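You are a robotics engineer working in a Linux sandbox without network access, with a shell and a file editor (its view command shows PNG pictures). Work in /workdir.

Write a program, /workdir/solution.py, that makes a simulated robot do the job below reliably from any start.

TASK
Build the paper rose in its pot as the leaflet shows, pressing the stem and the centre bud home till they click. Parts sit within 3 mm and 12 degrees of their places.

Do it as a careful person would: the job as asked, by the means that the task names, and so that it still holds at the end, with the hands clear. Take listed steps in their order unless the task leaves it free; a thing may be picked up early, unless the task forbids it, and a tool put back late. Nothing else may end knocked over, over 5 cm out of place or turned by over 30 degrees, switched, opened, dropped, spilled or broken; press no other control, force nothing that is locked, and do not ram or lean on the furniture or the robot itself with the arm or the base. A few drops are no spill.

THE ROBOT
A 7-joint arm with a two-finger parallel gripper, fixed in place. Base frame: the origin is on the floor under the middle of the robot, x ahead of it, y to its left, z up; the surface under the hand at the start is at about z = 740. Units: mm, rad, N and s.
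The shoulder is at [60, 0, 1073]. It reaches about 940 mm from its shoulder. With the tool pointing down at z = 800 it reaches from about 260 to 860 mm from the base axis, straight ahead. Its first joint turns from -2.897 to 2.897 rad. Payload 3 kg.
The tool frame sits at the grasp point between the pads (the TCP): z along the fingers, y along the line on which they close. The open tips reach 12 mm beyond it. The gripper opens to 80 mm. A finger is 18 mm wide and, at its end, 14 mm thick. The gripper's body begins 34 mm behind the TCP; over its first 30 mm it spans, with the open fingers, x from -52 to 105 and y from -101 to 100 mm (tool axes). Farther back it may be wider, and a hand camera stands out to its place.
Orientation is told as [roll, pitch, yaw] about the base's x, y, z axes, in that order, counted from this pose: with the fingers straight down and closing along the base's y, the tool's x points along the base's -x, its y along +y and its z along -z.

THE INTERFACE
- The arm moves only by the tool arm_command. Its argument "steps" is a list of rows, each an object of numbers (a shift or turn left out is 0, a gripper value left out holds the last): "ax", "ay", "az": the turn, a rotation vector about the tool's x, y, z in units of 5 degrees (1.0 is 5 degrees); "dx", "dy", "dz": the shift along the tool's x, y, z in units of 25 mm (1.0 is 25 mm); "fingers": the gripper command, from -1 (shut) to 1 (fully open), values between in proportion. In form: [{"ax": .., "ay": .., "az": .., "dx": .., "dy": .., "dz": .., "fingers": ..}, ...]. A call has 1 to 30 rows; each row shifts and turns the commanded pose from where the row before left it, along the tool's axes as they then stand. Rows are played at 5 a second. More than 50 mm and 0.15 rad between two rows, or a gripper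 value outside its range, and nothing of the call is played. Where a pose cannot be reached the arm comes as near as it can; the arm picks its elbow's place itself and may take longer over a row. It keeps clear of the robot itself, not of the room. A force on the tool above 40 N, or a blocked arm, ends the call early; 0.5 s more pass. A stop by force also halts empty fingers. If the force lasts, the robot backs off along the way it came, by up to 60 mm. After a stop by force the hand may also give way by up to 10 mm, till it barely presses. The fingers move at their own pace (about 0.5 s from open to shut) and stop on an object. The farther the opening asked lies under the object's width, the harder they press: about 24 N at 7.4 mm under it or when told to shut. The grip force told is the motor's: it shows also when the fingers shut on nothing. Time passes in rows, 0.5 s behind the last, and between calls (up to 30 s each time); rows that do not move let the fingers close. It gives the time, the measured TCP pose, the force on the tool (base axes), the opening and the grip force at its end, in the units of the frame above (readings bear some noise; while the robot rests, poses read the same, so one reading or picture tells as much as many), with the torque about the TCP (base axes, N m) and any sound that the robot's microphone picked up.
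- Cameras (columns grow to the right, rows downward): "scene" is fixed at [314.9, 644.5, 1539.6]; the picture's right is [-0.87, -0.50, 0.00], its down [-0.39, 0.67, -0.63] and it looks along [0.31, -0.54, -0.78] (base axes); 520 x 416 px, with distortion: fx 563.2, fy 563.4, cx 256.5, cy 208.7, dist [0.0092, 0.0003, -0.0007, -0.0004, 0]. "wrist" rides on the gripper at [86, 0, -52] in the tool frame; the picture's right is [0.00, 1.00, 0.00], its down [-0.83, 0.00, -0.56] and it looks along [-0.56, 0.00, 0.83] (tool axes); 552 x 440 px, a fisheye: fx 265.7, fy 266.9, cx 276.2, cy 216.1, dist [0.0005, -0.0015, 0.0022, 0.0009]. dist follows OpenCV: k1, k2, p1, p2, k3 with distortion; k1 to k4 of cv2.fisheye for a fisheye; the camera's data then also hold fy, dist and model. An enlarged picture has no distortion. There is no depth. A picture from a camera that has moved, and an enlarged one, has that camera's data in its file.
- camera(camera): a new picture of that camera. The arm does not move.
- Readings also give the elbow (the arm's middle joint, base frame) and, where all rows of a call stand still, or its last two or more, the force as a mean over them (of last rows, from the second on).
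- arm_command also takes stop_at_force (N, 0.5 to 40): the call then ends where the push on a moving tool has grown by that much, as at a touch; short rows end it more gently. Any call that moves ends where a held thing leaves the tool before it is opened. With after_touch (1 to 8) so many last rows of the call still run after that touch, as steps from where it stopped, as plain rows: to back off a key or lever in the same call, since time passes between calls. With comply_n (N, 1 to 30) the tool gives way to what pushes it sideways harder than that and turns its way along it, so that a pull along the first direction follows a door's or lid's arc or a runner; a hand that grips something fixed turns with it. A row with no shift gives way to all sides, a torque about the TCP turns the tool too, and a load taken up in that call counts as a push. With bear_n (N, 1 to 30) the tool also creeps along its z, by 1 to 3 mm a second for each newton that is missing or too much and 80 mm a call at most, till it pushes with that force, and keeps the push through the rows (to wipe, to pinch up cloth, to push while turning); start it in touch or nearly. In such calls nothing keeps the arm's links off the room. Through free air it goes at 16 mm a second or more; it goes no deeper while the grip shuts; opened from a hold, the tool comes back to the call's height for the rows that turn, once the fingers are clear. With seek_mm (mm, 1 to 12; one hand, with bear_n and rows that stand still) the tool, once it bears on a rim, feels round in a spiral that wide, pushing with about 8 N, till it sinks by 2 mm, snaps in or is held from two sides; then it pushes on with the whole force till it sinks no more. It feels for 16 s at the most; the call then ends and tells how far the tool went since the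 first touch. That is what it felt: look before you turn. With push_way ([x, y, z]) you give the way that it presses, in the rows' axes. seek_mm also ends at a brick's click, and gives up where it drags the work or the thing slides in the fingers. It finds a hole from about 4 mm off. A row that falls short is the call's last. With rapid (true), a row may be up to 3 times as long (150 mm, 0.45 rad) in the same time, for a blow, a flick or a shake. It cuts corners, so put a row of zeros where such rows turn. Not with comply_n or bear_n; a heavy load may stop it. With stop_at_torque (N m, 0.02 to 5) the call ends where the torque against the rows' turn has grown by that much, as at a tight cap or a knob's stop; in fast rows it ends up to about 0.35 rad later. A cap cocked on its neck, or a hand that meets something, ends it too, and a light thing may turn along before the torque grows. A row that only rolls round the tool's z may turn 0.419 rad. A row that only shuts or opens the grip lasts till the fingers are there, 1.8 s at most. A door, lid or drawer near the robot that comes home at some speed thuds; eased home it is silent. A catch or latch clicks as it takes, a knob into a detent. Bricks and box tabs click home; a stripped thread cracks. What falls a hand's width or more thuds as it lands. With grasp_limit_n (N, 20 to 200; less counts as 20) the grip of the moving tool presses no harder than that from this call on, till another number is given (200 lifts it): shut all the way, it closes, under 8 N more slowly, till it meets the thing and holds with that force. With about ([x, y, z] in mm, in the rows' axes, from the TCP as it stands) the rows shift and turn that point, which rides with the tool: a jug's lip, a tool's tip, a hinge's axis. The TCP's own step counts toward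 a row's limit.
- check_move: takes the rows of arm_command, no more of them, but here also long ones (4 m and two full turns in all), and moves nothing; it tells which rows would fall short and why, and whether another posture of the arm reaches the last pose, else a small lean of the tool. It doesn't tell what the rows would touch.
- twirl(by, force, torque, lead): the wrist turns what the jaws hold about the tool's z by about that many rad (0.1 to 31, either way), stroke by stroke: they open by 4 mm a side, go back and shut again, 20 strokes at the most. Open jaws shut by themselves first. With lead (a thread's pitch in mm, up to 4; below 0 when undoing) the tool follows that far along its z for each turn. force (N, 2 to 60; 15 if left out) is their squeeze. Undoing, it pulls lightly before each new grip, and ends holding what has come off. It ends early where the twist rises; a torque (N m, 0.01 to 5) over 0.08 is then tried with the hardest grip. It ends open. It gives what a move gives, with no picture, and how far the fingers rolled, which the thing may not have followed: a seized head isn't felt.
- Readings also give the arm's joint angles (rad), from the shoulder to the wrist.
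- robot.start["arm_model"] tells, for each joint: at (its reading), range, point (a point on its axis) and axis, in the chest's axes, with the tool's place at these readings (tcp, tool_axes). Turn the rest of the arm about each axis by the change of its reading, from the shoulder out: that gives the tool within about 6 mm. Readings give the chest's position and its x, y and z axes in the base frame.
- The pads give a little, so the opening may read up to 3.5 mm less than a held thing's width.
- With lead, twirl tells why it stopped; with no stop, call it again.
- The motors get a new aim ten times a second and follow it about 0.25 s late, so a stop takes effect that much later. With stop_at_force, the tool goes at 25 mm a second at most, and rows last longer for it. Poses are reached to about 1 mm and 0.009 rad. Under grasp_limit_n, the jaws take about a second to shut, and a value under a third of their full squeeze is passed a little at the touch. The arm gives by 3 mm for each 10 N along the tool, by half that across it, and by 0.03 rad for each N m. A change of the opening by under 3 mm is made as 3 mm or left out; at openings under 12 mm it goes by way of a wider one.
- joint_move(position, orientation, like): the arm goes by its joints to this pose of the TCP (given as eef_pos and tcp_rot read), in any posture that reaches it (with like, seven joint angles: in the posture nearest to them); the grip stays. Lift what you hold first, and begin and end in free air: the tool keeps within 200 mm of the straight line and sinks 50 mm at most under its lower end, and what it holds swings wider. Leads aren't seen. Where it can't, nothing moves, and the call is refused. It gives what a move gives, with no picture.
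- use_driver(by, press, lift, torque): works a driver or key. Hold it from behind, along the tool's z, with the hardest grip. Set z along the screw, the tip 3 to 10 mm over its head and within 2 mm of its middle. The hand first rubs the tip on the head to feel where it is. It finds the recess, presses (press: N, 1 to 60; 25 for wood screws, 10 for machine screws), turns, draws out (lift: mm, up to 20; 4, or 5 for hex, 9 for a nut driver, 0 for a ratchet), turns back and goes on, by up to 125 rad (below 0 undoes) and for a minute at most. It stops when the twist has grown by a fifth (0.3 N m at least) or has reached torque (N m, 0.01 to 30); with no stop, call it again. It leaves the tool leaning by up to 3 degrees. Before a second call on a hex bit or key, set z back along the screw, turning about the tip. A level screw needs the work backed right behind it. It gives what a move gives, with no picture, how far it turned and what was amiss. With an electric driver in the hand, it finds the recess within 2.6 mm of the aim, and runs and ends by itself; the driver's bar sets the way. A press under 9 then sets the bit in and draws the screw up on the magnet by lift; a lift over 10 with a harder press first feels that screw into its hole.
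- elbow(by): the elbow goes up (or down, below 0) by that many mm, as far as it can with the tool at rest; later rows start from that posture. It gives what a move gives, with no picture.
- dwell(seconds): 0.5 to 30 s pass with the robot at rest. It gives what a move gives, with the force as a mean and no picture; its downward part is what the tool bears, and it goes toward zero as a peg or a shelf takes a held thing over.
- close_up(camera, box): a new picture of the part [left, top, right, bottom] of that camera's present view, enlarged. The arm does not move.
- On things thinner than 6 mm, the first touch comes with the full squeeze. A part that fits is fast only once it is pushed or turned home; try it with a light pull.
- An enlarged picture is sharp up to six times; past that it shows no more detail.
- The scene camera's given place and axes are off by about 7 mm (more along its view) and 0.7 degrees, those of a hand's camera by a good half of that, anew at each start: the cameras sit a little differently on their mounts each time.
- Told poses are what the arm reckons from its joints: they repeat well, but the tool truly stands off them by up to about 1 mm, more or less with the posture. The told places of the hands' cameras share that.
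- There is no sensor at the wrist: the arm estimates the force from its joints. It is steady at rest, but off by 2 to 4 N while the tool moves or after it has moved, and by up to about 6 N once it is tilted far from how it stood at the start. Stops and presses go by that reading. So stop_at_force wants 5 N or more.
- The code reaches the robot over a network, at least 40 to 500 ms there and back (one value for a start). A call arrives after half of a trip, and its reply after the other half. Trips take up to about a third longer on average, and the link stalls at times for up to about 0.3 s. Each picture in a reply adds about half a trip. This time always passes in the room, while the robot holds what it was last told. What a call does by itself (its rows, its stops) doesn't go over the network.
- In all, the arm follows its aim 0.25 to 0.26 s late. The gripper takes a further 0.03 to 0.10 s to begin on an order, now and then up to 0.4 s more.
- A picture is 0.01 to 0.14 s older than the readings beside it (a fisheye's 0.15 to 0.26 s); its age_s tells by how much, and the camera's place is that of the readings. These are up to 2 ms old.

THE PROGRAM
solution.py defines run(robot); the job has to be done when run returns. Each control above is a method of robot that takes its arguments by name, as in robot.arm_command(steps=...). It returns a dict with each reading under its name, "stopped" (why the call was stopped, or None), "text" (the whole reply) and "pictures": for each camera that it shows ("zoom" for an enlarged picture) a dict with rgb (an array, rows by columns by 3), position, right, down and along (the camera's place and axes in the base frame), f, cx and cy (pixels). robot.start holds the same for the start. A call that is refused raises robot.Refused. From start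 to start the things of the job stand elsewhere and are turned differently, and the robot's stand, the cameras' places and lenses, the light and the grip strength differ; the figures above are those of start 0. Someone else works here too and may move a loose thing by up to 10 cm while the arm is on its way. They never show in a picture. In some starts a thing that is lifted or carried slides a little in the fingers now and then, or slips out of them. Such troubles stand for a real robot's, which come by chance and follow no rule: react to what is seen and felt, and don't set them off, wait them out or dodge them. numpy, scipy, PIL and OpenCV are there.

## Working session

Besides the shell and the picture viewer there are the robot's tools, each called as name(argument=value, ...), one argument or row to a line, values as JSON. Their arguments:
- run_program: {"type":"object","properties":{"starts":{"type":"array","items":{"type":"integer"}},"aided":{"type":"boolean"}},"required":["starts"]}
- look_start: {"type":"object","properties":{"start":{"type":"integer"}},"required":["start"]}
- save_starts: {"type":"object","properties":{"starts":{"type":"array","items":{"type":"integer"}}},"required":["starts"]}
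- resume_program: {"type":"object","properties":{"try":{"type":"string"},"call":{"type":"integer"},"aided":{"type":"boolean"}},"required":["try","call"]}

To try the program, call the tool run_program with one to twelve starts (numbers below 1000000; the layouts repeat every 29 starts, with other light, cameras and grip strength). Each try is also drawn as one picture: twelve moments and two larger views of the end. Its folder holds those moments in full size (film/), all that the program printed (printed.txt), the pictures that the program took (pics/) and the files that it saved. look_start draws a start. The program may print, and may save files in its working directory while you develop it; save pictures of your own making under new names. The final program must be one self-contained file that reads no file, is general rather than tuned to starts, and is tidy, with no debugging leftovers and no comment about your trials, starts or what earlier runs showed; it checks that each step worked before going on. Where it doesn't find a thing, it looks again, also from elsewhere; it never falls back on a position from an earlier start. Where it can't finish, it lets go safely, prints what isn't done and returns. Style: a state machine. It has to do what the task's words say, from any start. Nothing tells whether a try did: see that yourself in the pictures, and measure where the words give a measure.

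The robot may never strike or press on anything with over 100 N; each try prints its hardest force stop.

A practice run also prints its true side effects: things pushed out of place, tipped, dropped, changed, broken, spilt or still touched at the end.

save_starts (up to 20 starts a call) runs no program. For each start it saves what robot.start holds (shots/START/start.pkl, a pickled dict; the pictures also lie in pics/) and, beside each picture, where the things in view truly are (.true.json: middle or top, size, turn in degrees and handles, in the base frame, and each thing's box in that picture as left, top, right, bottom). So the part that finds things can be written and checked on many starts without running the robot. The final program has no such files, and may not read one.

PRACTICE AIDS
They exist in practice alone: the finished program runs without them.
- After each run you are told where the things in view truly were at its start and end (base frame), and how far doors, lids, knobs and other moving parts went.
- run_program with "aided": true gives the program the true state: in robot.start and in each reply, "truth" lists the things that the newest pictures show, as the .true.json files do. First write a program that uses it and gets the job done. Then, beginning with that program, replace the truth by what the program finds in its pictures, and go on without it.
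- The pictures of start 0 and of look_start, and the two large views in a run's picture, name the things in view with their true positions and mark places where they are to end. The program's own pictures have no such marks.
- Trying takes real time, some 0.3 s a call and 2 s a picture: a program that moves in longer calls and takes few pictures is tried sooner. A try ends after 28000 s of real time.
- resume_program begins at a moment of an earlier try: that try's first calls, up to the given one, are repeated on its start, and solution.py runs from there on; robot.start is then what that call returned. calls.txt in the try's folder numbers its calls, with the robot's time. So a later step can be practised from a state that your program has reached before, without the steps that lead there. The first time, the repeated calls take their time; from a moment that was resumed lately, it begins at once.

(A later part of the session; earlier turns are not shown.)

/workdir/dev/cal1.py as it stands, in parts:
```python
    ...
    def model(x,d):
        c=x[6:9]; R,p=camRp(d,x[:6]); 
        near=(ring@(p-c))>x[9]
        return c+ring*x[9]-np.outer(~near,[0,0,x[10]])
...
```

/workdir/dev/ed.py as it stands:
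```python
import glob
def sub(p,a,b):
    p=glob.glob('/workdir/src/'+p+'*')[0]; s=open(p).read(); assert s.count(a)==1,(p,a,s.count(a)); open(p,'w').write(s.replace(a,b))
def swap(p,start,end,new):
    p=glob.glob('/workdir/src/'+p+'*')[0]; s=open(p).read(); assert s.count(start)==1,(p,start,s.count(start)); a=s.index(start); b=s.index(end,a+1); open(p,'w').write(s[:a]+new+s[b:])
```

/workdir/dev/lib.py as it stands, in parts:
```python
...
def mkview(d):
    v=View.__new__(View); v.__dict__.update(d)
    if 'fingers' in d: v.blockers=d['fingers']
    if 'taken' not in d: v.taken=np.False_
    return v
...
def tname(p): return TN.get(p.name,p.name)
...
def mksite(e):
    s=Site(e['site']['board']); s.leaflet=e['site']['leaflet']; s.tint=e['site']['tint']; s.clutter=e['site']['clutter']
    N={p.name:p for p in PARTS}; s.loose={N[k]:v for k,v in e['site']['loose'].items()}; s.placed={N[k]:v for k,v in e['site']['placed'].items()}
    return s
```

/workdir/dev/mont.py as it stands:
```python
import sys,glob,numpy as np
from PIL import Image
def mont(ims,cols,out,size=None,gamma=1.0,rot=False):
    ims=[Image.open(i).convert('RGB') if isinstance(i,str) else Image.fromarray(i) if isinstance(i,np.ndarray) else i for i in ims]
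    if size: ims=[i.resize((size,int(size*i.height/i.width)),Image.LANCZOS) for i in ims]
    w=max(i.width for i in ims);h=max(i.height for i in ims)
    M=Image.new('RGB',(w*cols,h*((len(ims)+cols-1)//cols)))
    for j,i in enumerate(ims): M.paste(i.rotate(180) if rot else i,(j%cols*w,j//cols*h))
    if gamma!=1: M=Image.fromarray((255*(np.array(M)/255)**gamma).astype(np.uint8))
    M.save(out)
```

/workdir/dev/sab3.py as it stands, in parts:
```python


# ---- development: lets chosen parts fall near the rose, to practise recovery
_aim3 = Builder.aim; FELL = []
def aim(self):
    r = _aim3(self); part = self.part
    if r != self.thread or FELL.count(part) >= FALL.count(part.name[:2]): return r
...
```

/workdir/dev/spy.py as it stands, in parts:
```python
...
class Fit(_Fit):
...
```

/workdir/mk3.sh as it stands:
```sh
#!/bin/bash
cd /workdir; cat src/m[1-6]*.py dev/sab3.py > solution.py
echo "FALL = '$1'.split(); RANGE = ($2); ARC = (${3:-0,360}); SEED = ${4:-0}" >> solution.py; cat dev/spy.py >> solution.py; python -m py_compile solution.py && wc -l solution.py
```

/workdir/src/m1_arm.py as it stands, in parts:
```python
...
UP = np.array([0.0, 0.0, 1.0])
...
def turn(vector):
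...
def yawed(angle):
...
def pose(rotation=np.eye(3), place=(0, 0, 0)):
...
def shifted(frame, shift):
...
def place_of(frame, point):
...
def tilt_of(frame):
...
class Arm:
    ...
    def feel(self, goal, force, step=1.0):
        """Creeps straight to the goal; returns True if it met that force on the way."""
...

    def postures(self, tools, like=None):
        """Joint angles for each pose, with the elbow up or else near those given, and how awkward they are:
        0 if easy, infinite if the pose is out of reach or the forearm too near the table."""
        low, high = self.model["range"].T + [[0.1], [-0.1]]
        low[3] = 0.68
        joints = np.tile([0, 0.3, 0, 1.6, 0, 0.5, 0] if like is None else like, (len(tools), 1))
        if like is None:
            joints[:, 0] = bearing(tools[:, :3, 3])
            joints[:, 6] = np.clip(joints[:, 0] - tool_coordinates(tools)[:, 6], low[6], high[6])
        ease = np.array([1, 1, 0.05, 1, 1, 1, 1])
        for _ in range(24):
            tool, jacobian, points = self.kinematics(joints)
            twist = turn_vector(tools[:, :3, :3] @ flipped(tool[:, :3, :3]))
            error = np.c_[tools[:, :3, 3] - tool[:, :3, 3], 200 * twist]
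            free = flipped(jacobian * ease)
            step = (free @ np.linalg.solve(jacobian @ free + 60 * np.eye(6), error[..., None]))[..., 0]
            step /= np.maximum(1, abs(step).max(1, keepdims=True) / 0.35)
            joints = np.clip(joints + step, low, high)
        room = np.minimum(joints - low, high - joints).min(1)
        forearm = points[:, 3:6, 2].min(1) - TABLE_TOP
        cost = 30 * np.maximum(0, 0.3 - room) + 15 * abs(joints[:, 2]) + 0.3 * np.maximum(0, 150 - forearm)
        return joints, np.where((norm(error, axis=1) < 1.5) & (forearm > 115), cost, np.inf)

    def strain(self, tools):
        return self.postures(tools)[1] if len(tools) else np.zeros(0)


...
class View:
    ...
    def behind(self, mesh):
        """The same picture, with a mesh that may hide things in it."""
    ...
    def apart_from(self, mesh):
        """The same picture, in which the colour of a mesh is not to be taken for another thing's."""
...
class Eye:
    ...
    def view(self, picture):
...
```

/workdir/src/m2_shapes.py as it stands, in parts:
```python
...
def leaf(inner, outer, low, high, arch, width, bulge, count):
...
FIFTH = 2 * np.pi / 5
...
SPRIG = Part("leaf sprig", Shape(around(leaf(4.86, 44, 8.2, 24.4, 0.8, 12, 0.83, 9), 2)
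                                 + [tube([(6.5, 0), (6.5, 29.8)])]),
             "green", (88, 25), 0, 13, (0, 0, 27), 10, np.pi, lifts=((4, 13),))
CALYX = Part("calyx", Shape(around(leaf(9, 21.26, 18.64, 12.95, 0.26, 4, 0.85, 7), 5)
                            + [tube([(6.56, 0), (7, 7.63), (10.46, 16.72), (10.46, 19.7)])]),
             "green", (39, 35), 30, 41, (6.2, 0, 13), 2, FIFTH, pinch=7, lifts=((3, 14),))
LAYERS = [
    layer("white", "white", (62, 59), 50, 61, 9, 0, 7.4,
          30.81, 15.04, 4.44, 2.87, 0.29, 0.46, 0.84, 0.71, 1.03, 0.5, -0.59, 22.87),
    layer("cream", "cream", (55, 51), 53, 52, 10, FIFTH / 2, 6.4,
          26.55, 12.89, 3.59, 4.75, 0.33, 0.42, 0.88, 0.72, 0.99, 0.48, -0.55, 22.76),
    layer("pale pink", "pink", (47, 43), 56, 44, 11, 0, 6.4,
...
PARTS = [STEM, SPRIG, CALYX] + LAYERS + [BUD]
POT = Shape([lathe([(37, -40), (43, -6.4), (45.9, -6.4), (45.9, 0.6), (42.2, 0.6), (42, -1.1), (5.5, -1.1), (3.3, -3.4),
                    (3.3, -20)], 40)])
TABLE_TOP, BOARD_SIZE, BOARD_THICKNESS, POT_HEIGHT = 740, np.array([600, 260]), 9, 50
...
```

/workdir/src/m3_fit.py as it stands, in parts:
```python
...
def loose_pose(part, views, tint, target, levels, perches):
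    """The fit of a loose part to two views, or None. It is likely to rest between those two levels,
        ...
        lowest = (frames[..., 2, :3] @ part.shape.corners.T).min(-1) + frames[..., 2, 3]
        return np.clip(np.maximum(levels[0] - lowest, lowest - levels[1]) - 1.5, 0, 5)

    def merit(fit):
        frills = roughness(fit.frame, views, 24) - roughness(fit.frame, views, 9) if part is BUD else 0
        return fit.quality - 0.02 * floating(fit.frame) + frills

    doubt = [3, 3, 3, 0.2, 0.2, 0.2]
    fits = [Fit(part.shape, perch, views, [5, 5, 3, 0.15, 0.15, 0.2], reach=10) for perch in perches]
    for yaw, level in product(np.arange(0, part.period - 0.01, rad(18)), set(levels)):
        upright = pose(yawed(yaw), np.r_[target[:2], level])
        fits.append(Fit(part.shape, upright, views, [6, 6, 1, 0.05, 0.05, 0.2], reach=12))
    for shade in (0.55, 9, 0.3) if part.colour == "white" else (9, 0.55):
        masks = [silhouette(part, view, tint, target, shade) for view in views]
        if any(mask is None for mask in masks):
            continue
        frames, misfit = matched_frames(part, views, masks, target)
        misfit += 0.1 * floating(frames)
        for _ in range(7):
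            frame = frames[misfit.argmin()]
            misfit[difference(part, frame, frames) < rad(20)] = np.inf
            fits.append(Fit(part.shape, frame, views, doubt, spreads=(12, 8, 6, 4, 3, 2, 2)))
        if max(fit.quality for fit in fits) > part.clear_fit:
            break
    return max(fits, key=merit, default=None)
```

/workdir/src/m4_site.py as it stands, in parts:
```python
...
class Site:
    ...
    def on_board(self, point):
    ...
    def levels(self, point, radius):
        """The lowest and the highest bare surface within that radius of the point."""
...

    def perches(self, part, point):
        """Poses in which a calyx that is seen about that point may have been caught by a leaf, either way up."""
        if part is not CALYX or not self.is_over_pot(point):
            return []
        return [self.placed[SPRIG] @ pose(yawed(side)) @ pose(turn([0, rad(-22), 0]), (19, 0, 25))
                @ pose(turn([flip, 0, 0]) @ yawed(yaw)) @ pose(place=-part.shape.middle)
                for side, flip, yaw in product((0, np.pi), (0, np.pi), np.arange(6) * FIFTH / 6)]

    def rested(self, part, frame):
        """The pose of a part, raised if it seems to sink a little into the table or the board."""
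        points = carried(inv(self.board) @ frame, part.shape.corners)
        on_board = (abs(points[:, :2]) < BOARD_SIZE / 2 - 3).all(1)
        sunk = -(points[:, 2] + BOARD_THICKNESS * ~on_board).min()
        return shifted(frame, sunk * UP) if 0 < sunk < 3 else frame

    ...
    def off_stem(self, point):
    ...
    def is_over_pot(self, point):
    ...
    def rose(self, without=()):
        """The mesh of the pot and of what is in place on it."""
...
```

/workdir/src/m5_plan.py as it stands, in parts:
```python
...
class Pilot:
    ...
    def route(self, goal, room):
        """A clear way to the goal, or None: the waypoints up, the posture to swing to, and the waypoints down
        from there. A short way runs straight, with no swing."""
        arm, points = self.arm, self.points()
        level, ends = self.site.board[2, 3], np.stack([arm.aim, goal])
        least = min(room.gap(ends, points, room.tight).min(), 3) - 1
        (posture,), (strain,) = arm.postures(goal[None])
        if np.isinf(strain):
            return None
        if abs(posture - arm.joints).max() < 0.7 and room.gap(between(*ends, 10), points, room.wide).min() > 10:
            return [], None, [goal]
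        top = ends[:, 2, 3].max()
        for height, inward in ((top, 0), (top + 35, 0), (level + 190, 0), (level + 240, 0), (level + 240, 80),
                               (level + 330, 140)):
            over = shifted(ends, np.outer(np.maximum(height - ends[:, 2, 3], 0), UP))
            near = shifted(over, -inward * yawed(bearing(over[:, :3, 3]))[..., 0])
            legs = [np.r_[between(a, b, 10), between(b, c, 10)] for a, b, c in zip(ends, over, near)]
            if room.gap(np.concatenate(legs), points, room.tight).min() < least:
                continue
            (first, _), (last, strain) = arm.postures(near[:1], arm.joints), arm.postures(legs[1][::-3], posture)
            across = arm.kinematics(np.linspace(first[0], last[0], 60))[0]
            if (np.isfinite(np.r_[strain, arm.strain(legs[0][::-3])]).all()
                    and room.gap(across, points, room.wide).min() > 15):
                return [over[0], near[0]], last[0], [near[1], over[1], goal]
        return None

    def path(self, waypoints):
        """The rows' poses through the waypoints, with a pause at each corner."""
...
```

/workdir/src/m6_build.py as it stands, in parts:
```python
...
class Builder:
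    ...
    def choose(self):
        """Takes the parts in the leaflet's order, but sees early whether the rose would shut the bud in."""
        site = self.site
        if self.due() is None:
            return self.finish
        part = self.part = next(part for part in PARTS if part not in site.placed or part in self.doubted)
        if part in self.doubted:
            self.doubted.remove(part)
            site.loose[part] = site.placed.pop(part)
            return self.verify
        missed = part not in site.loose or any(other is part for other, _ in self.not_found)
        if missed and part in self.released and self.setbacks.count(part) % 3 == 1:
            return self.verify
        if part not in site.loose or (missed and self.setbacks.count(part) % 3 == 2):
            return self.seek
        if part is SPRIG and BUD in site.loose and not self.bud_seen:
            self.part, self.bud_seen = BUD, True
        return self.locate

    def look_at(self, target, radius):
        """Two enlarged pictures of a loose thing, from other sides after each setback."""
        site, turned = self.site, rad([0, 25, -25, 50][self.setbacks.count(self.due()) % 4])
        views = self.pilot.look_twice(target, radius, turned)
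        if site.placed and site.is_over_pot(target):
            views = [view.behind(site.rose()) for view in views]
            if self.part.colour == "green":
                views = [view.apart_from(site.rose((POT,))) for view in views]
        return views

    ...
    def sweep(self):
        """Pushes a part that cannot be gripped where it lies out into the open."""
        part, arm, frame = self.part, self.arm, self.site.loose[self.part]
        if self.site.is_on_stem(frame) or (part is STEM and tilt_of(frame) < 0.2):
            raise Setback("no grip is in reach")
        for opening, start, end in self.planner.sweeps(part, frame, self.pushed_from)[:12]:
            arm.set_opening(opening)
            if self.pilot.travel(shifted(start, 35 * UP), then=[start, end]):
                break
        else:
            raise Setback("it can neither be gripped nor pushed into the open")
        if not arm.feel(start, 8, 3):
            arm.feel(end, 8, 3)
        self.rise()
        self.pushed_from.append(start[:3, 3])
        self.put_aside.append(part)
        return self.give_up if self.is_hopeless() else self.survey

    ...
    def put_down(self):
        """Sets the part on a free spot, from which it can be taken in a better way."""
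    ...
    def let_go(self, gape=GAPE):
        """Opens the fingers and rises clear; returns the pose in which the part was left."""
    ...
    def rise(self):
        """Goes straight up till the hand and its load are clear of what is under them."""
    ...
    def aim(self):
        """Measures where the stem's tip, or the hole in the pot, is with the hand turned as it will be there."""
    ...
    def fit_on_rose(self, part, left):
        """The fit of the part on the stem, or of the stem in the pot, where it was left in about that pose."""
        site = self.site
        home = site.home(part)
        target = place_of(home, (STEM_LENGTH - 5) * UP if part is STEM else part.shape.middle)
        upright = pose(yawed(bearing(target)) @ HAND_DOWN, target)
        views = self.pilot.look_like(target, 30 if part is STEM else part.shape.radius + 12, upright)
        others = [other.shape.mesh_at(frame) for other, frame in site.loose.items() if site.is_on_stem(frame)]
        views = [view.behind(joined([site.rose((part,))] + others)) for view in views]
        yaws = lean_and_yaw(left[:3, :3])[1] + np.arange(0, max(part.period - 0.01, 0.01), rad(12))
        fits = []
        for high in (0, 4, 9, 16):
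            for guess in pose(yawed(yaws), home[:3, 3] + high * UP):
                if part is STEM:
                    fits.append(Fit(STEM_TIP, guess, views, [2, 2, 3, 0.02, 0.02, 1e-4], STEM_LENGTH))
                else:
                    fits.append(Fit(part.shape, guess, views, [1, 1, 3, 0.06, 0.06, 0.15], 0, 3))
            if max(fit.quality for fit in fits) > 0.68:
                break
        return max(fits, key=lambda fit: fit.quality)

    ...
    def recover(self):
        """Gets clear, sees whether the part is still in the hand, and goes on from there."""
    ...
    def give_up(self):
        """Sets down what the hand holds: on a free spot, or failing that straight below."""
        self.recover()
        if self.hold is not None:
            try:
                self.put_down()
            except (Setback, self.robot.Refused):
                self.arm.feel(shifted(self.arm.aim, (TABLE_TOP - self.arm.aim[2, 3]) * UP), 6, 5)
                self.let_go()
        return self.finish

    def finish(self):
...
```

```bash
cd /workdir/dev; sed -n 1,12p t_zone.py | cut -c1-260; cat > x1.py <<'E'
from lib import *
d='/workdir/runs/045_start21'
J=pickle.load(open(d+'/joints.pkl','rb'))
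for c,j,p,r,w,f,t in J:
    if 417<=c<=468: print(c,np.round(j,2),np.round(p),np.round(r,2))
E
python x1.py | sed -n '1,12p;22,24p;33,40p'; python -c "
import pickle;s=pickle.load(open('../shots/21/start.pkl','rb'));print(s['arm_model']['range'])"
```

```text
from lib import *
class Rb: start=pickle.load(open('/workdir/shots/0/start.pkl','rb'))
arm=Arm(Rb); eye=Eye(arm); N={p.name:p for p in PARTS}
S=pickle.load(open('sites.pkl','rb'))
TILT={'calyx':[0,48,180],'leaf sprig':[0,71,110],'centre bud':[89],'red petal layer':[0,77]}
def case(k):
    r=np.random.default_rng(k)
    while True:
        n=r.choice(list(S)); part=[CALYX,CALYX,CALYX,SPRIG,BUD,BUD,*LAYERS][r.integers(11)]
        s=mksite(S[n][part.name]); s.loose.pop(part,None)
        R=yawed(r.uniform(0,7))@turn([0,rad(r.choice(TILT.get(part.name,[0]))),0])@yawed(rad(36) if part is CALYX else rad(90) if part is SPRIG else 0)
        xy=np.array([r.uniform(-125,125),r.uniform(-40,165),0]); F=s.board@pose(R,xy-R@part.shape.middle)
418 [ 0.52  1.02  0.05  1.02 -0.04  1.1   0.05] [726. 409. 863.] [ 0.   -0.    0.52]
419 [ 0.52  1.02  0.05  1.02 -0.04  1.1   0.05] [726. 409. 863.] [ 0.   -0.    0.52]
420 [ 0.52  1.02  0.05  1.02 -0.04  1.1   0.05] [726. 409. 863.] [ 0.   -0.    0.52]
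421 [ 0.52  1.02  0.05  1.02 -0.04  1.1   0.05] [726. 409. 863.] [ 0.   -0.    0.52]
422 [ 0.52  1.02  0.05  1.02 -0.04  1.1   0.05] [726. 409. 863.] [ 0.   -0.    0.52]
423 [ 0.54  1.03  0.02  0.98 -0.12  1.21 -1.15] [721. 390. 859.] [0.04 0.12 1.76]
424 [ 0.55  1.05  0.01  0.95 -0.22  1.31 -2.34] [718. 369. 859.] [0.26 0.02 2.98]
425 [ 0.54  1.08  0.06  0.89 -0.36  1.43 -3.53] [716. 347. 863.] [ 0.17 -0.36 -2.12]
427 [ 0.54  1.16  0.06  0.87 -0.37  1.37 -3.5 ] [716. 346. 810.] [ 0.18 -0.36 -2.12]
428 [ 0.54  1.16  0.06  0.87 -0.37  1.37 -3.5 ] [716. 346. 810.] [ 0.18 -0.36 -2.12]
430 [ 0.53  1.18  0.06  0.9  -0.38  1.34 -3.5 ] [715. 341. 793.] [ 0.18 -0.36 -2.12]
431 [ 0.53  1.18  0.06  0.9  -0.38  1.34 -3.5 ] [715. 341. 793.] [ 0.18 -0.36 -2.12]
442 [ 0.54  1.1   0.03  0.97 -0.35  1.33 -3.51] [715. 333. 816.] [ 0.18 -0.36 -2.12]
444 [ 0.53  1.05  0.03  0.98 -0.35  1.36 -3.53] [716. 333. 846.] [ 0.18 -0.36 -2.12]
445 [ 0.53  1.05  0.03  0.99 -0.35  1.36 -3.52] [716. 333. 846.] [ 0.18 -0.36 -2.12]
458 [ 0.53  0.92  0.05  0.83 -0.35  1.64 -3.6 ] [716. 332. 997.] [ 0.18 -0.36 -2.12]
459 [ 0.53  0.93  0.05  0.83 -0.35  1.64 -3.6 ] [716. 332. 997.] [ 0.18 -0.36 -2.12]
460 [ 0.54  0.94  0.05  0.73 -0.35  1.71 -3.63] [ 716.  331. 1026.] [ 0.18 -0.36 -2.12]
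461 [ 0.54  0.94  0.05  0.73 -0.35  1.71 -3.63] [ 716.  331. 1026.] [ 0.18 -0.36 -2.12]
463 [ 0.53  1.06  0.15  0.44 -0.45  1.89 -3.66] [ 714.  331. 1056.] [ 0.17 -0.36 -2.12]
464 [ 0.52  1.03  0.17  0.5  -0.46  1.86 -3.65] [ 714.  331. 1056.] [ 0.18 -0.36 -2.12]
466 [ 0.52  1.03  0.17  0.5  -0.46  1.86 -3.65] [ 714.  331. 1056.] [ 0.18 -0.36 -2.12]
467 [ 0.52  1.03  0.17  0.5  -0.46  1.86 -3.65] [ 714.  331. 1056.] [ 0.18 -0.36 -2.12]
[[-2.86234, 2.86234], [-1.72788, 1.72788], [-2.86234, 2.86234], [0.10472, 3.03687], [-2.86234, 2.86234], [-0.57596, 3.12414], [-3.64774, 2.07694]]
```

```bash
cd /workdir/dev; cat > x1.py <<'E'
from ed import *
sub('m1','''    def postures(self, tools, like=None):
''','''    def postures(self, tools, like=None, margin=0.1):
''')
sub('m1','self.model["range"].T + [[0.1], [-0.1]]','self.model["range"].T + [[margin], [-margin]]')
sub('m1','''    def strain(self, tools):
        return self.postures(tools)[1] if len(tools) else np.zeros(0)
''','''    def strain(self, tools, margin=0.1):
        return self.postures(tools, margin=margin)[1] if len(tools) else np.zeros(0)
''')
sub('m5','''            (first, _), (last, strain) = arm.postures(near[:1], arm.joints), arm.postures(legs[1][::-3], posture)
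''','''            first, (last, strain) = arm.postures(near[:1], arm.joints, 0)[0], arm.postures(legs[1][::-3], posture)
''')
sub('m5','arm.strain(legs[0][::-3])]','arm.strain(legs[0][::-3], 0.02)]')
sub('m6','''        self.rise()
        if self.hold is None:
            return self.survey if''','''        if self.site.on_board(self.arm.tool[:3, 3])[2] < 200:
            self.rise()
        if self.hold is None:
            return self.survey if''')
swap('m6','''        self.recover()
        if self.hold is not None:
            try:''','        return self.finish','''        try:
            self.recover()
            if self.hold is not None:
                self.put_down()
        except (Setback, self.robot.Refused):
            if self.hold is not None:
                self.arm.feel(shifted(self.arm.aim, (TABLE_TOP - self.arm.aim[2, 3]) * UP), 6, 5)
                self.let_go()
''')
E
python x1.py; cat > x1.py <<'E'
from lib import *
d='/workdir/runs/045_start10'
L=pickle.load(open(d+'/log.pkl','rb')); 
i=[k for k,e in enumerate(L) if e['state']=='survey' and e['call']>290][0]; e=L[i]; site=mksite(e); print(e['call'],L[i+1]['call'])
fs=sorted(glob.glob(d+'/pics/*wrist.json'),key=lambda f:int(os.path.basename(f).split('_')[0]))
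fs=[f for f in fs if e['call']<int(os.path.basename(f).split('_')[0])<=L[i+1]['call']]
print([os.path.basename(f) for f in fs])
for x in L[i:i+30]:
    if x['state'] in('survey','seek','locate'): print(x['call'],x['state'],x['res'][:20],site.on_board(place_of(x['site']['loose'][LAYERS[0].name],LAYERS[0].shape.middle)).round() if LAYERS[0].name in x['site']['loose'] else None,[round(f['q'],2) for f in x['fits']])
E
python x1.py; ls ../runs/045_start10/pics | head -3; cat showloc.py
```

```text
305 318
[]
305 survey  [ -4. 118.  12.] []
318 locate SETBACK it is not wh [ -4. 118.  12.] [np.float64(0.25)]
327 survey  [368. 107.   3.] []
340 seek  [-4. 74. 60.] []
349 locate SETBACK it is not wh [-4. 74. 60.] [np.float64(0.21)]
391 survey  [445.  13.   3.] []
403 locate SETBACK it is not wh [445.  13.   3.] [np.float64(0.2)]
416 survey  [378.  99.   3.] []
428 locate SETBACK it is not wh [378.  99.   3.] [np.float64(0.17)]
439 survey  [ -4. 118.  12.] []
451 seek  [-6. 74. 60.] []
460 locate SETBACK it is not wh [-6. 74. 60.] [np.float64(0.24)]
503 survey  [-282.  223.    3.] []
530 locate SETBACK it is not wh [-282.  223.    3.] [np.float64(0.14)]
540 survey  [198. 237.   3.] []
569 locate SETBACK it is not wh [198. 237.   3.] [np.float64(0.11)]
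578 survey  [ -7. 108.  12.] []
607 seek  [-16.  74.  60.] []
615 locate SETBACK it is not wh [-16.  74.  60.] [np.float64(0.17)]
000_scene.json
000_scene.png
000_wrist.json
from lib import *
ims=[]
for a in sys.argv[2:]:
    n,c=a.split(':'); L=pickle.load(open('/workdir/runs/%s_start%s/log.pkl'%(sys.argv[1],n),'rb'))
    e=next(e for e in L if e['call']>=int(c) and e['state']=='locate' and e['fits']); f=e['fits'][0]; p=next(q for q in PARTS if q.name==e['part'])
    for v in f['views']: ims.append(label(drawn(p.shape,f['frame'],mkview(v)),'%s:%d q%.2f'%(n,e['call'],f['q'])))
mont(ims,4,'/tmp/m.png',size=360)
```

```bash
cd /workdir/dev; python showloc.py 045 10:318 10:403 10:530 21:297 21:384 10:349
```

```text
(no output)
```

View /tmp/m.png

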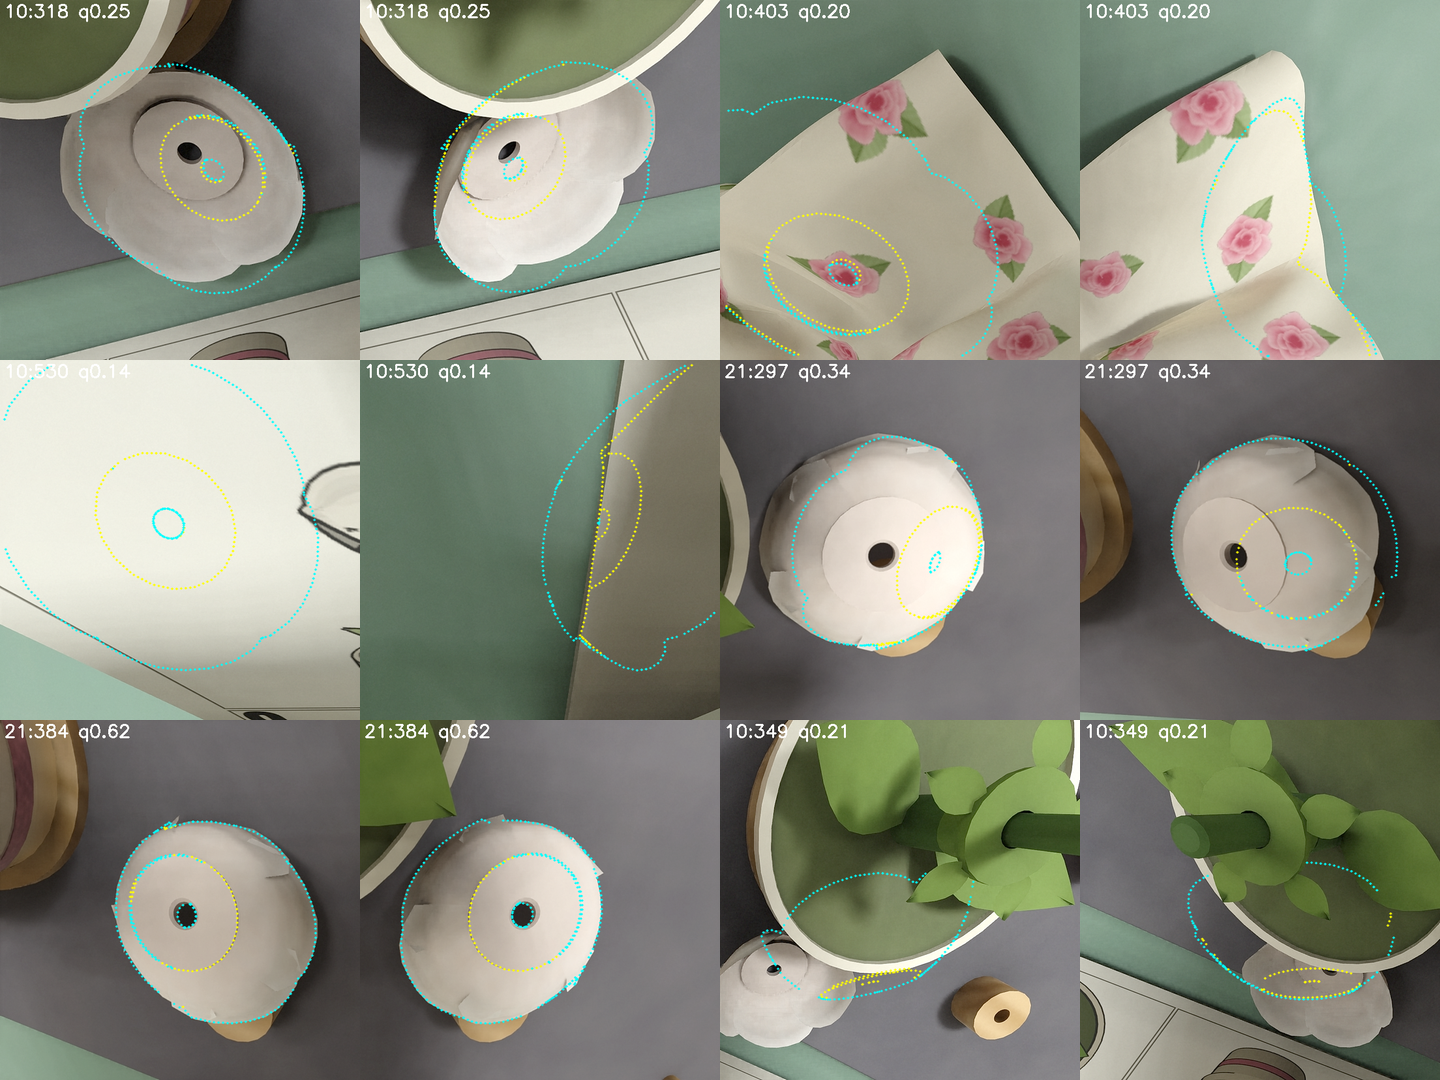

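```bash
cd /workdir/dev; cat > x1.py <<'E'
from ed import *
swap('m4','    def perches(self','    def rested','''    def perches(self, part, point):
        """Poses, either way up, in which a part that is seen about that point may lean on something:
        a layer on what stands beside it, the calyx on a leaf."""
        if part in LAYERS:
            leans = np.r_[[[0, 0, 0]], rad(24) * yawed(np.arange(8) * np.pi / 4)[..., 0]]
            rests, turns = pose(turn(leans), point + 3 * UP), 3
        elif part is CALYX and self.is_over_pot(point):
            rests, turns = self.placed[SPRIG] @ pose(yawed([0, np.pi])) @ pose(turn([0, rad(-22), 0]), (19, 0, 25)), 6
        else:
            return []
        return [rest @ pose(turn([flip, 0, 0]) @ yawed(yaw)) @ pose(place=-part.shape.middle)
                for rest, flip, yaw in product(rests, (0, np.pi), np.arange(turns) * FIFTH / turns)]

''')
sub('m3','''    fits = [Fit(part.shape, perch, views, [5, 5, 3, 0.15, 0.15, 0.2], reach=10) for perch in perches]
''','''    fits = []
''')
sub('m3','''        if max(fit.quality for fit in fits) > part.clear_fit:
            break
''','''        if max(fit.quality for fit in fits) > part.clear_fit:
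            break
    else:
        fits += [Fit(part.shape, perch, views, [5, 5, 3, 0.15, 0.15, 0.2], reach=12) for perch in perches]
''')
sub('m6','''        if site.placed and site.is_over_pot(target):
            views = [view.behind(site.rose()) for view in views]
            if self.part.colour == "green":
                views = [view.apart_from(site.rose((POT,))) for view in views]
''','''        if site.placed and site.off_stem(target) < 60 + radius / 2:
            views = [view.behind(site.rose()) for view in views]
            if self.part.colour == "green" and site.is_over_pot(target):
                views = [view.apart_from(site.rose((POT,))) for view in views]
''')
E
python x1.py; cat > t_lean.py <<'E'
from lib import *
for a in sys.argv[1:]:
    r,n,c=a.split(':'); L=pickle.load(open('/workdir/runs/%s_start%s/log.pkl'%(r,n),'rb'))
    i=next(i for i,e in enumerate(L) if e['call']>=int(c) and e['state']=='locate' and e['fits']); e=L[i]; p=next(q for q in PARTS if q.name==e['part'])
    site=mksite(L[i-1]); target=place_of(site.loose[p],p.shape.middle); views=[mkview(v) for v in e['fits'][0]['views']]
    if site.off_stem(target)<60+(p.shape.radius+12)/2: views=[v.behind(site.rose()) for v in views]
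    t0=time.time(); f=loose_pose(p,views,site.tint,target,site.levels(target,p.shape.radius),site.perches(p,target)); t=e['truth'][tname(p)]
    print(a,p.name,'was %.2f now %.2f'%(e['fits'][0]['q'],f.quality),(place_of(f.frame,p.shape.middle)-t['centre']).round(),'tilt %.0f'%np.degrees(tilt_of(f.frame)),t.get('tilt'),'%.0fs'%(time.time()-t0))
E
python t_lean.py 045:10:318 045:10:403 045:21:297 045:21:384
```

```text
045:10:318 white petal layer was 0.25 now 0.67 [ 1. -1.  0.] tilt 22 22 44s
045:10:403 white petal layer was 0.20 now 0.16 [ -94. -458.   -8.] tilt 28 22 24s
045:21:297 white petal layer was 0.34 now 0.54 [ 1.  1. -2.] tilt 159 159 23s
045:21:384 white petal layer was 0.62 now 0.64 [ 1.  1. -2.] tilt 159 159 23s
```

```bash
cd /workdir/dev; python sw.py 045 2:200:1400 | cut -c1-220 | head -20
```

```text
2 leaflet [-172.  170.  248.  156.]
  237 part [-20. 127.   9.] axis [-0.3  1.   0.1] tcp [ 54. 127.  24.] push [-60.  -1.  -0.] w80 lean [ 0.   0.2 -1. ] -> [-29. 124.   3.]
  269 part [-31. 124.   3.] axis [-0.5  0.9  0. ] tcp [ 35. 139.  32.] push [-69. -17.   1.] w80 lean [ 0.2  0.2 -0.9] -> [-45. 121.   3.]
  302 part [-47. 121.   3.] axis [-0.5  0.9  0. ] tcp [ 19. 136.  32.] push [-27.  -7.  -1.] w80 lean [ 0.2  0.2 -0.9] -> [-59. 115.   3.]
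  335 part [-61. 116.   3.] axis [-0.5  0.9  0. ] tcp [  3. 131.  32.] push [-15.  -3.  -0.] w80 lean [ 0.2  0.2 -0.9] -> [-65. 114.   3.]
  368 part [-66. 114.   3.] axis [-0.5  0.9  0. ] tcp [-91. 116.  17.] push [-67. -19.   0.] w80 lean [-0.1  0.3 -0.9] -> [-106.   91.    3.]
  570 part [-107.   91.    3.] axis [-0.8  0.5  0. ] tcp [-63.  47.  17.] push [-49.  -0.   1.] w80 lean [-0.  0. -1.] -> [-109.   91.    3.]
  614 part [-111.   91.    4.] axis [-0.9  0.5  0. ] tcp [-144.   33.   15.] push [19.  5.  1.] w80 lean [-0. -0. -1.] -> [-109.   91.    3.]
  657 part [-111.   91.    3.] axis [-0.9  0.5  0. ] tcp [-134.   82.   19.] push [15. 26.  2.] w0 lean [-0.1  0.3 -0.9] -> [-104.  101.    3.]
  686 part [-105.  101.    3.] axis [-0.8  0.5 -0. ] tcp [-113.   96.   20.] push [10. 18.  2.] w0 lean [ 0.1  0.3 -0.9] -> [-102.  105.    3.]
  721 part [-103.  105.    4.] axis [-0.9  0.5  0. ] tcp [-44.  41.  18.] push [-48.  14.   0.] w80 lean [ 0. -0. -1.] -> [-111.  103.    3.]
  871 part [-112.  103.    3.] axis [-0.9  0.5  0. ] tcp [-83.  31.  17.] push [-19.  11.   1.] w80 lean [ 0. -0. -1.] -> [-122.  110.    3.]
  914 part [-124.  110.    4.] axis [-0.9  0.5  0. ] tcp [-88.  54.  15.] push [-29.   7.   1.] w80 lean [-0.  0. -1.] -> [-124.  108.    3.]
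```

```bash
cd /workdir; ./mk3.sh "wh cr pa" "65,100" "50,130" 3
```

```text
2241 solution.py
```

run_program(
  starts=[2,21,10,16],
  aided=true,
)

```text
start 2: the program ran to its end; ended at 1813 s after 1332 calls; force stops 0; side effects: none; picture: runs/046_start2/film.png
truly, at the start (base frame, mm): leaf sprig middle [158.0, 723.0, 764.0], turned -41.0 degrees; green calyx middle [307.0, 783.0, 759.0], turned 87.0 degrees; white petal layer middle [431.0, 404.0, 760.0], turned 47.0 degrees; cream petal layer middle [259.0, 706.0, 760.0], turned -150.0 degrees; pale pink petal layer middle [525.0, 344.0, 760.0], turned 42.0 degrees; deep pink petal layer middle [499.0, 514.0, 760.0], turned -48.0 degrees; red petal layer middle [327.0, 582.0, 760.0], turned -86.0 degrees; rose stem middle [383.0, 730.0, 798.0], turned -45.0 degrees; centre bud middle [399.0, 696.0, 757.0], turned -97.0 degrees
truly, at the end (base frame, mm): leaf sprig middle [435.0, 634.0, 814.0], turned -44.0 degrees; green calyx middle [435.0, 636.0, 839.0], turned 99.0 degrees; white petal layer middle [436.0, 635.0, 860.0], turned 169.0 degrees; cream petal layer middle [436.0, 635.0, 863.0], turned -118.0 degrees; pale pink petal layer middle [486.0, 693.0, 760.0], turned -121.0 degrees; deep pink petal layer middle [498.0, 514.0, 760.0], turned -48.0 degrees; red petal layer middle [327.0, 582.0, 760.0], turned -86.0 degrees; rose stem middle [436.0, 634.0, 824.0], turned -78.0 degrees; centre bud middle [401.0, 488.0, 757.0], turned 145.0 degrees; plaster-filled flower pot middle [436.0, 634.0, 774.0], turned -45.0 degrees; rose project board middle [408.0, 606.0, 754.0], turned -45.0 degrees; rose leaflet middle [619.0, 761.0, 873.0], turned -47.0 degrees
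white: SAB [41. 63.]; cream: SAB [53. 67.]; pale pink: SAB [-43.  53.]; pale pink: it can neither be gripped nor pushed ; pale pink: it can neither be gripped nor pushed ; pale pink: it can neither be gripped nor pushed ; pale pink: it can neither be gripped nor pushed ; pale pink: it can neither be gripped nor pushed ; pale pink: it can neither be gripped nor pushed ; pale pink: it can neither be gripped nor pushed ; pale pink: it can neither be gripped nor pushed ; pale pink: it can neither be gripped nor pushed ; pale pink: it can neither be gripped nor pushed ; pale pink: it can neither be gripped nor pushed ; pale pink: it can neither be gripped nor pushed ; pale pink: it can neither be gripped nor pushed ; pale pink: it can neither be gripped nor pushed ; pale pink: it can neither be gripped nor pushed ; pale pink: it can neither be gripped nor pushed ; pale pink: it can neither be gripped nor pushed ; Not done: pale pink, deep pink, red, centre bud

start 21: the program ran to its end; ended at 1190 s after 940 calls; force stops 0; side effects: none; picture: runs/046_start21/film.png
truly, at the start (base frame, mm): leaf sprig middle [637.0, 123.0, 764.0], turned 77.0 degrees; green calyx middle [544.0, 418.0, 759.0], turned 54.0 degrees; white petal layer middle [529.0, 5.0, 757.0], turned 116.0 degrees; cream petal layer middle [617.0, 557.0, 754.0], turned 114.0 degrees; pale pink petal layer middle [765.0, 28.0, 760.0], turned 154.0 degrees; deep pink petal layer middle [749.0, 128.0, 760.0], turned 104.0 degrees; red petal layer middle [540.0, 122.0, 760.0], turned -117.0 degrees; rose stem middle [737.0, 345.0, 798.0], turned -90.0 degrees; centre bud middle [608.0, 243.0, 757.0], turned -130.0 degrees
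truly, at the end (base frame, mm): leaf sprig middle [707.0, 241.0, 814.0], turned -89.0 degrees; green calyx middle [708.0, 242.0, 839.0], turned 50.0 degrees; white petal layer middle [707.0, 240.0, 860.0], turned -91.0 degrees; cream petal layer middle [707.0, 241.0, 863.0], turned 55.0 degrees; pale pink petal layer middle [707.0, 240.0, 866.0], turned 127.0 degrees; deep pink petal layer middle [707.0, 240.0, 869.0], turned 55.0 degrees; red petal layer middle [707.0, 240.0, 872.0], turned -90.0 degrees; centre bud middle [707.0, 240.0, 880.0], turned -112.0 degrees; plaster-filled flower pot middle [707.0, 240.0, 774.0], turned -90.0 degrees; rose project board middle [667.0, 240.0, 754.0], turned -90.0 degrees; rose leaflet middle [951.0, 198.0, 873.0], turned -95.0 degrees
white: SAB [38. 66.]; cream: SAB [62. 75.]; pale pink: SAB [34. 65.]; The rose is built.

start 10: the program ran to its end; ended at 1539 s after 1200 calls; force stops 0; side effects: none; picture: runs/046_start10/film.png
truly, at the start (base frame, mm): leaf sprig middle [460.0, 247.0, 752.0], turned -105.0 degrees; green calyx middle [577.0, 305.0, 759.0], turned 157.0 degrees; white petal layer middle [722.0, -173.0, 760.0], turned 152.0 degrees; cream petal layer middle [506.0, 132.0, 760.0], turned 116.0 degrees; pale pink petal layer middle [681.0, -81.0, 760.0], turned -132.0 degrees; deep pink petal layer middle [611.0, 180.0, 760.0], turned 151.0 degrees; red petal layer middle [403.0, -158.0, 751.0], turned 92.0 degrees; rose stem middle [687.0, 195.0, 798.0], turned -90.0 degrees; centre bud middle [578.0, 27.0, 757.0], turned 126.0 degrees; plaster-filled flower pot middle [657.0, 90.0, 774.0], turned -90.0 degrees; rose project board middle [617.0, 90.0, 754.0], turned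 -90.0 degrees; rose leaflet middle [868.0, 135.0, 873.0], turned -88.0 degrees
truly, at the end (base frame, mm): leaf sprig middle [657.0, 90.0, 814.0], turned 92.0 degrees; white petal layer middle [657.0, 90.0, 860.0], turned -163.0 degrees; cream petal layer middle [657.0, 90.0, 863.0], turned -16.0 degrees; pale pink petal layer middle [657.0, 90.0, 866.0], turned -91.0 degrees; deep pink petal layer middle [657.0, 90.0, 869.0], turned -162.0 degrees; red petal layer middle [657.0, 90.0, 872.0], turned 126.0 degrees; centre bud middle [657.0, 90.0, 880.0], turned -169.0 degrees; plaster-filled flower pot middle [657.0, 90.0, 774.0], turned -91.0 degrees; rose project board middle [617.0, 90.0, 754.0], turned -90.0 degrees; rose leaflet middle [868.0, 135.0, 873.0], turned -88.0 degrees
white: SAB [-21.  68.]; cream: SAB [-24.  65.]; cream: it is not where it was expected; cream: it is not where it was expected; pale pink: SAB [-48.  71.]; deep pink: it has shifted in the hand; red: it cannot be made out in the hand; red: a move ended early: stopped in row 1: the h; red: it has moved; red: it is not where it was expected; The rose is built.

start 16: the program ran to its end; ended at 1701 s after 1121 calls; force stops 0; side effects: none; picture: runs/046_start16/film.png
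truly, at the start (base frame, mm): leaf sprig middle [130.0, 717.0, 764.0], turned -61.0 degrees; green calyx middle [209.0, 826.0, 759.0], turned 66.0 degrees; white petal layer middle [624.0, 456.0, 760.0], turned -60.0 degrees; cream petal layer middle [193.0, 626.0, 757.0], turned 134.0 degrees; pale pink petal layer middle [437.0, 412.0, 760.0], turned -167.0 degrees; deep pink petal layer middle [525.0, 461.0, 760.0], turned -56.0 degrees; red petal layer middle [542.0, 331.0, 760.0], turned 129.0 degrees; rose stem middle [383.0, 730.0, 798.0], turned -45.0 degrees; centre bud middle [336.0, 605.0, 757.0], turned -177.0 degrees; plaster-filled flower pot middle [436.0, 634.0, 774.0], turned -45.0 degrees; rose project board middle [408.0, 606.0, 754.0], turned -45.0 degrees
truly, at the end (base frame, mm): leaf sprig middle [436.0, 634.0, 814.0], turned 135.0 degrees; green calyx middle [438.0, 635.0, 839.0], turned 27.0 degrees; white petal layer middle [436.0, 634.0, 860.0], turned 172.0 degrees; cream petal layer middle [508.0, 730.0, 751.0], turned -57.0 degrees; pale pink petal layer middle [437.0, 412.0, 760.0], turned -167.0 degrees; deep pink petal layer middle [525.0, 461.0, 760.0], turned -56.0 degrees; red petal layer middle [542.0, 331.0, 760.0], turned 129.0 degrees; rose stem middle [436.0, 634.0, 824.0], turned -81.0 degrees; centre bud middle [336.0, 607.0, 757.0], turned 98.0 degrees; plaster-filled flower pot middle [436.0, 634.0, 774.0], turned -45.0 degrees; rose project board middle [408.0, 606.0, 754.0], turned -45.0 degrees; rose leaflet middle [565.0, 846.0, 873.0], turned -50.0 degrees
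white: SAB [34. 64.]; cream: SAB [27. 69.]; cream: it is not where it was expected; cream: it is not where it was expected; cream: it can neither be gripped nor pushed into; cream: it can neither be gripped nor pushed into; cream: it is not where it was expected; Not done: cream, pale pink, deep pink, red, cent
```

```bash
cd /workdir/dev; python story.py 046 10 21 | cut -c1-260; cd ..; ./mk3.sh "wh cr pa de re ce" "3,25" "0,360" 5
```

```text
046_start10
  298 white SAB [-21.  68.] -> [-22.  67.  11.] t0: loca veri/le veri/ca loca reac gras insp aim thre veri DONE
  452 cream SAB [-24.  65.] -> [-27.  55.  16.] t30: loca! seek loca! find cali loca veri/wh loca reac gras insp aim thre veri DONE
  668 pale  SAB [-48.  71.] -> [-50.  70.  11.] t0: loca veri/wh veri/cr loca reac gras insp aim thre veri DONE
  816 deep  it has shifted in th -> [ -1.   0. 120.] t0: insp aim thre veri DONE
  903 red p it cannot be made ou -> [ 246. -248.    2.] t0: loca reac! find cali loca! loca reac gras insp aim thre veri DONE
046_start21
  286 white SAB [38. 66.] -> [-13.  74.  11.] t180: loca veri/le veri/ca loca reac gras insp aim put_ loca reac gras insp aim thre veri DONE
  471 cream SAB [62. 75.] -> [62. 75. 11.] t0: loca veri/wh loca reac gras insp aim thre veri DONE
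  597 pale  SAB [34. 65.] -> [33. 65. 11.] t0: loca veri/wh veri/cr loca reac gras insp aim thre veri DONE
2241 solution.py
```

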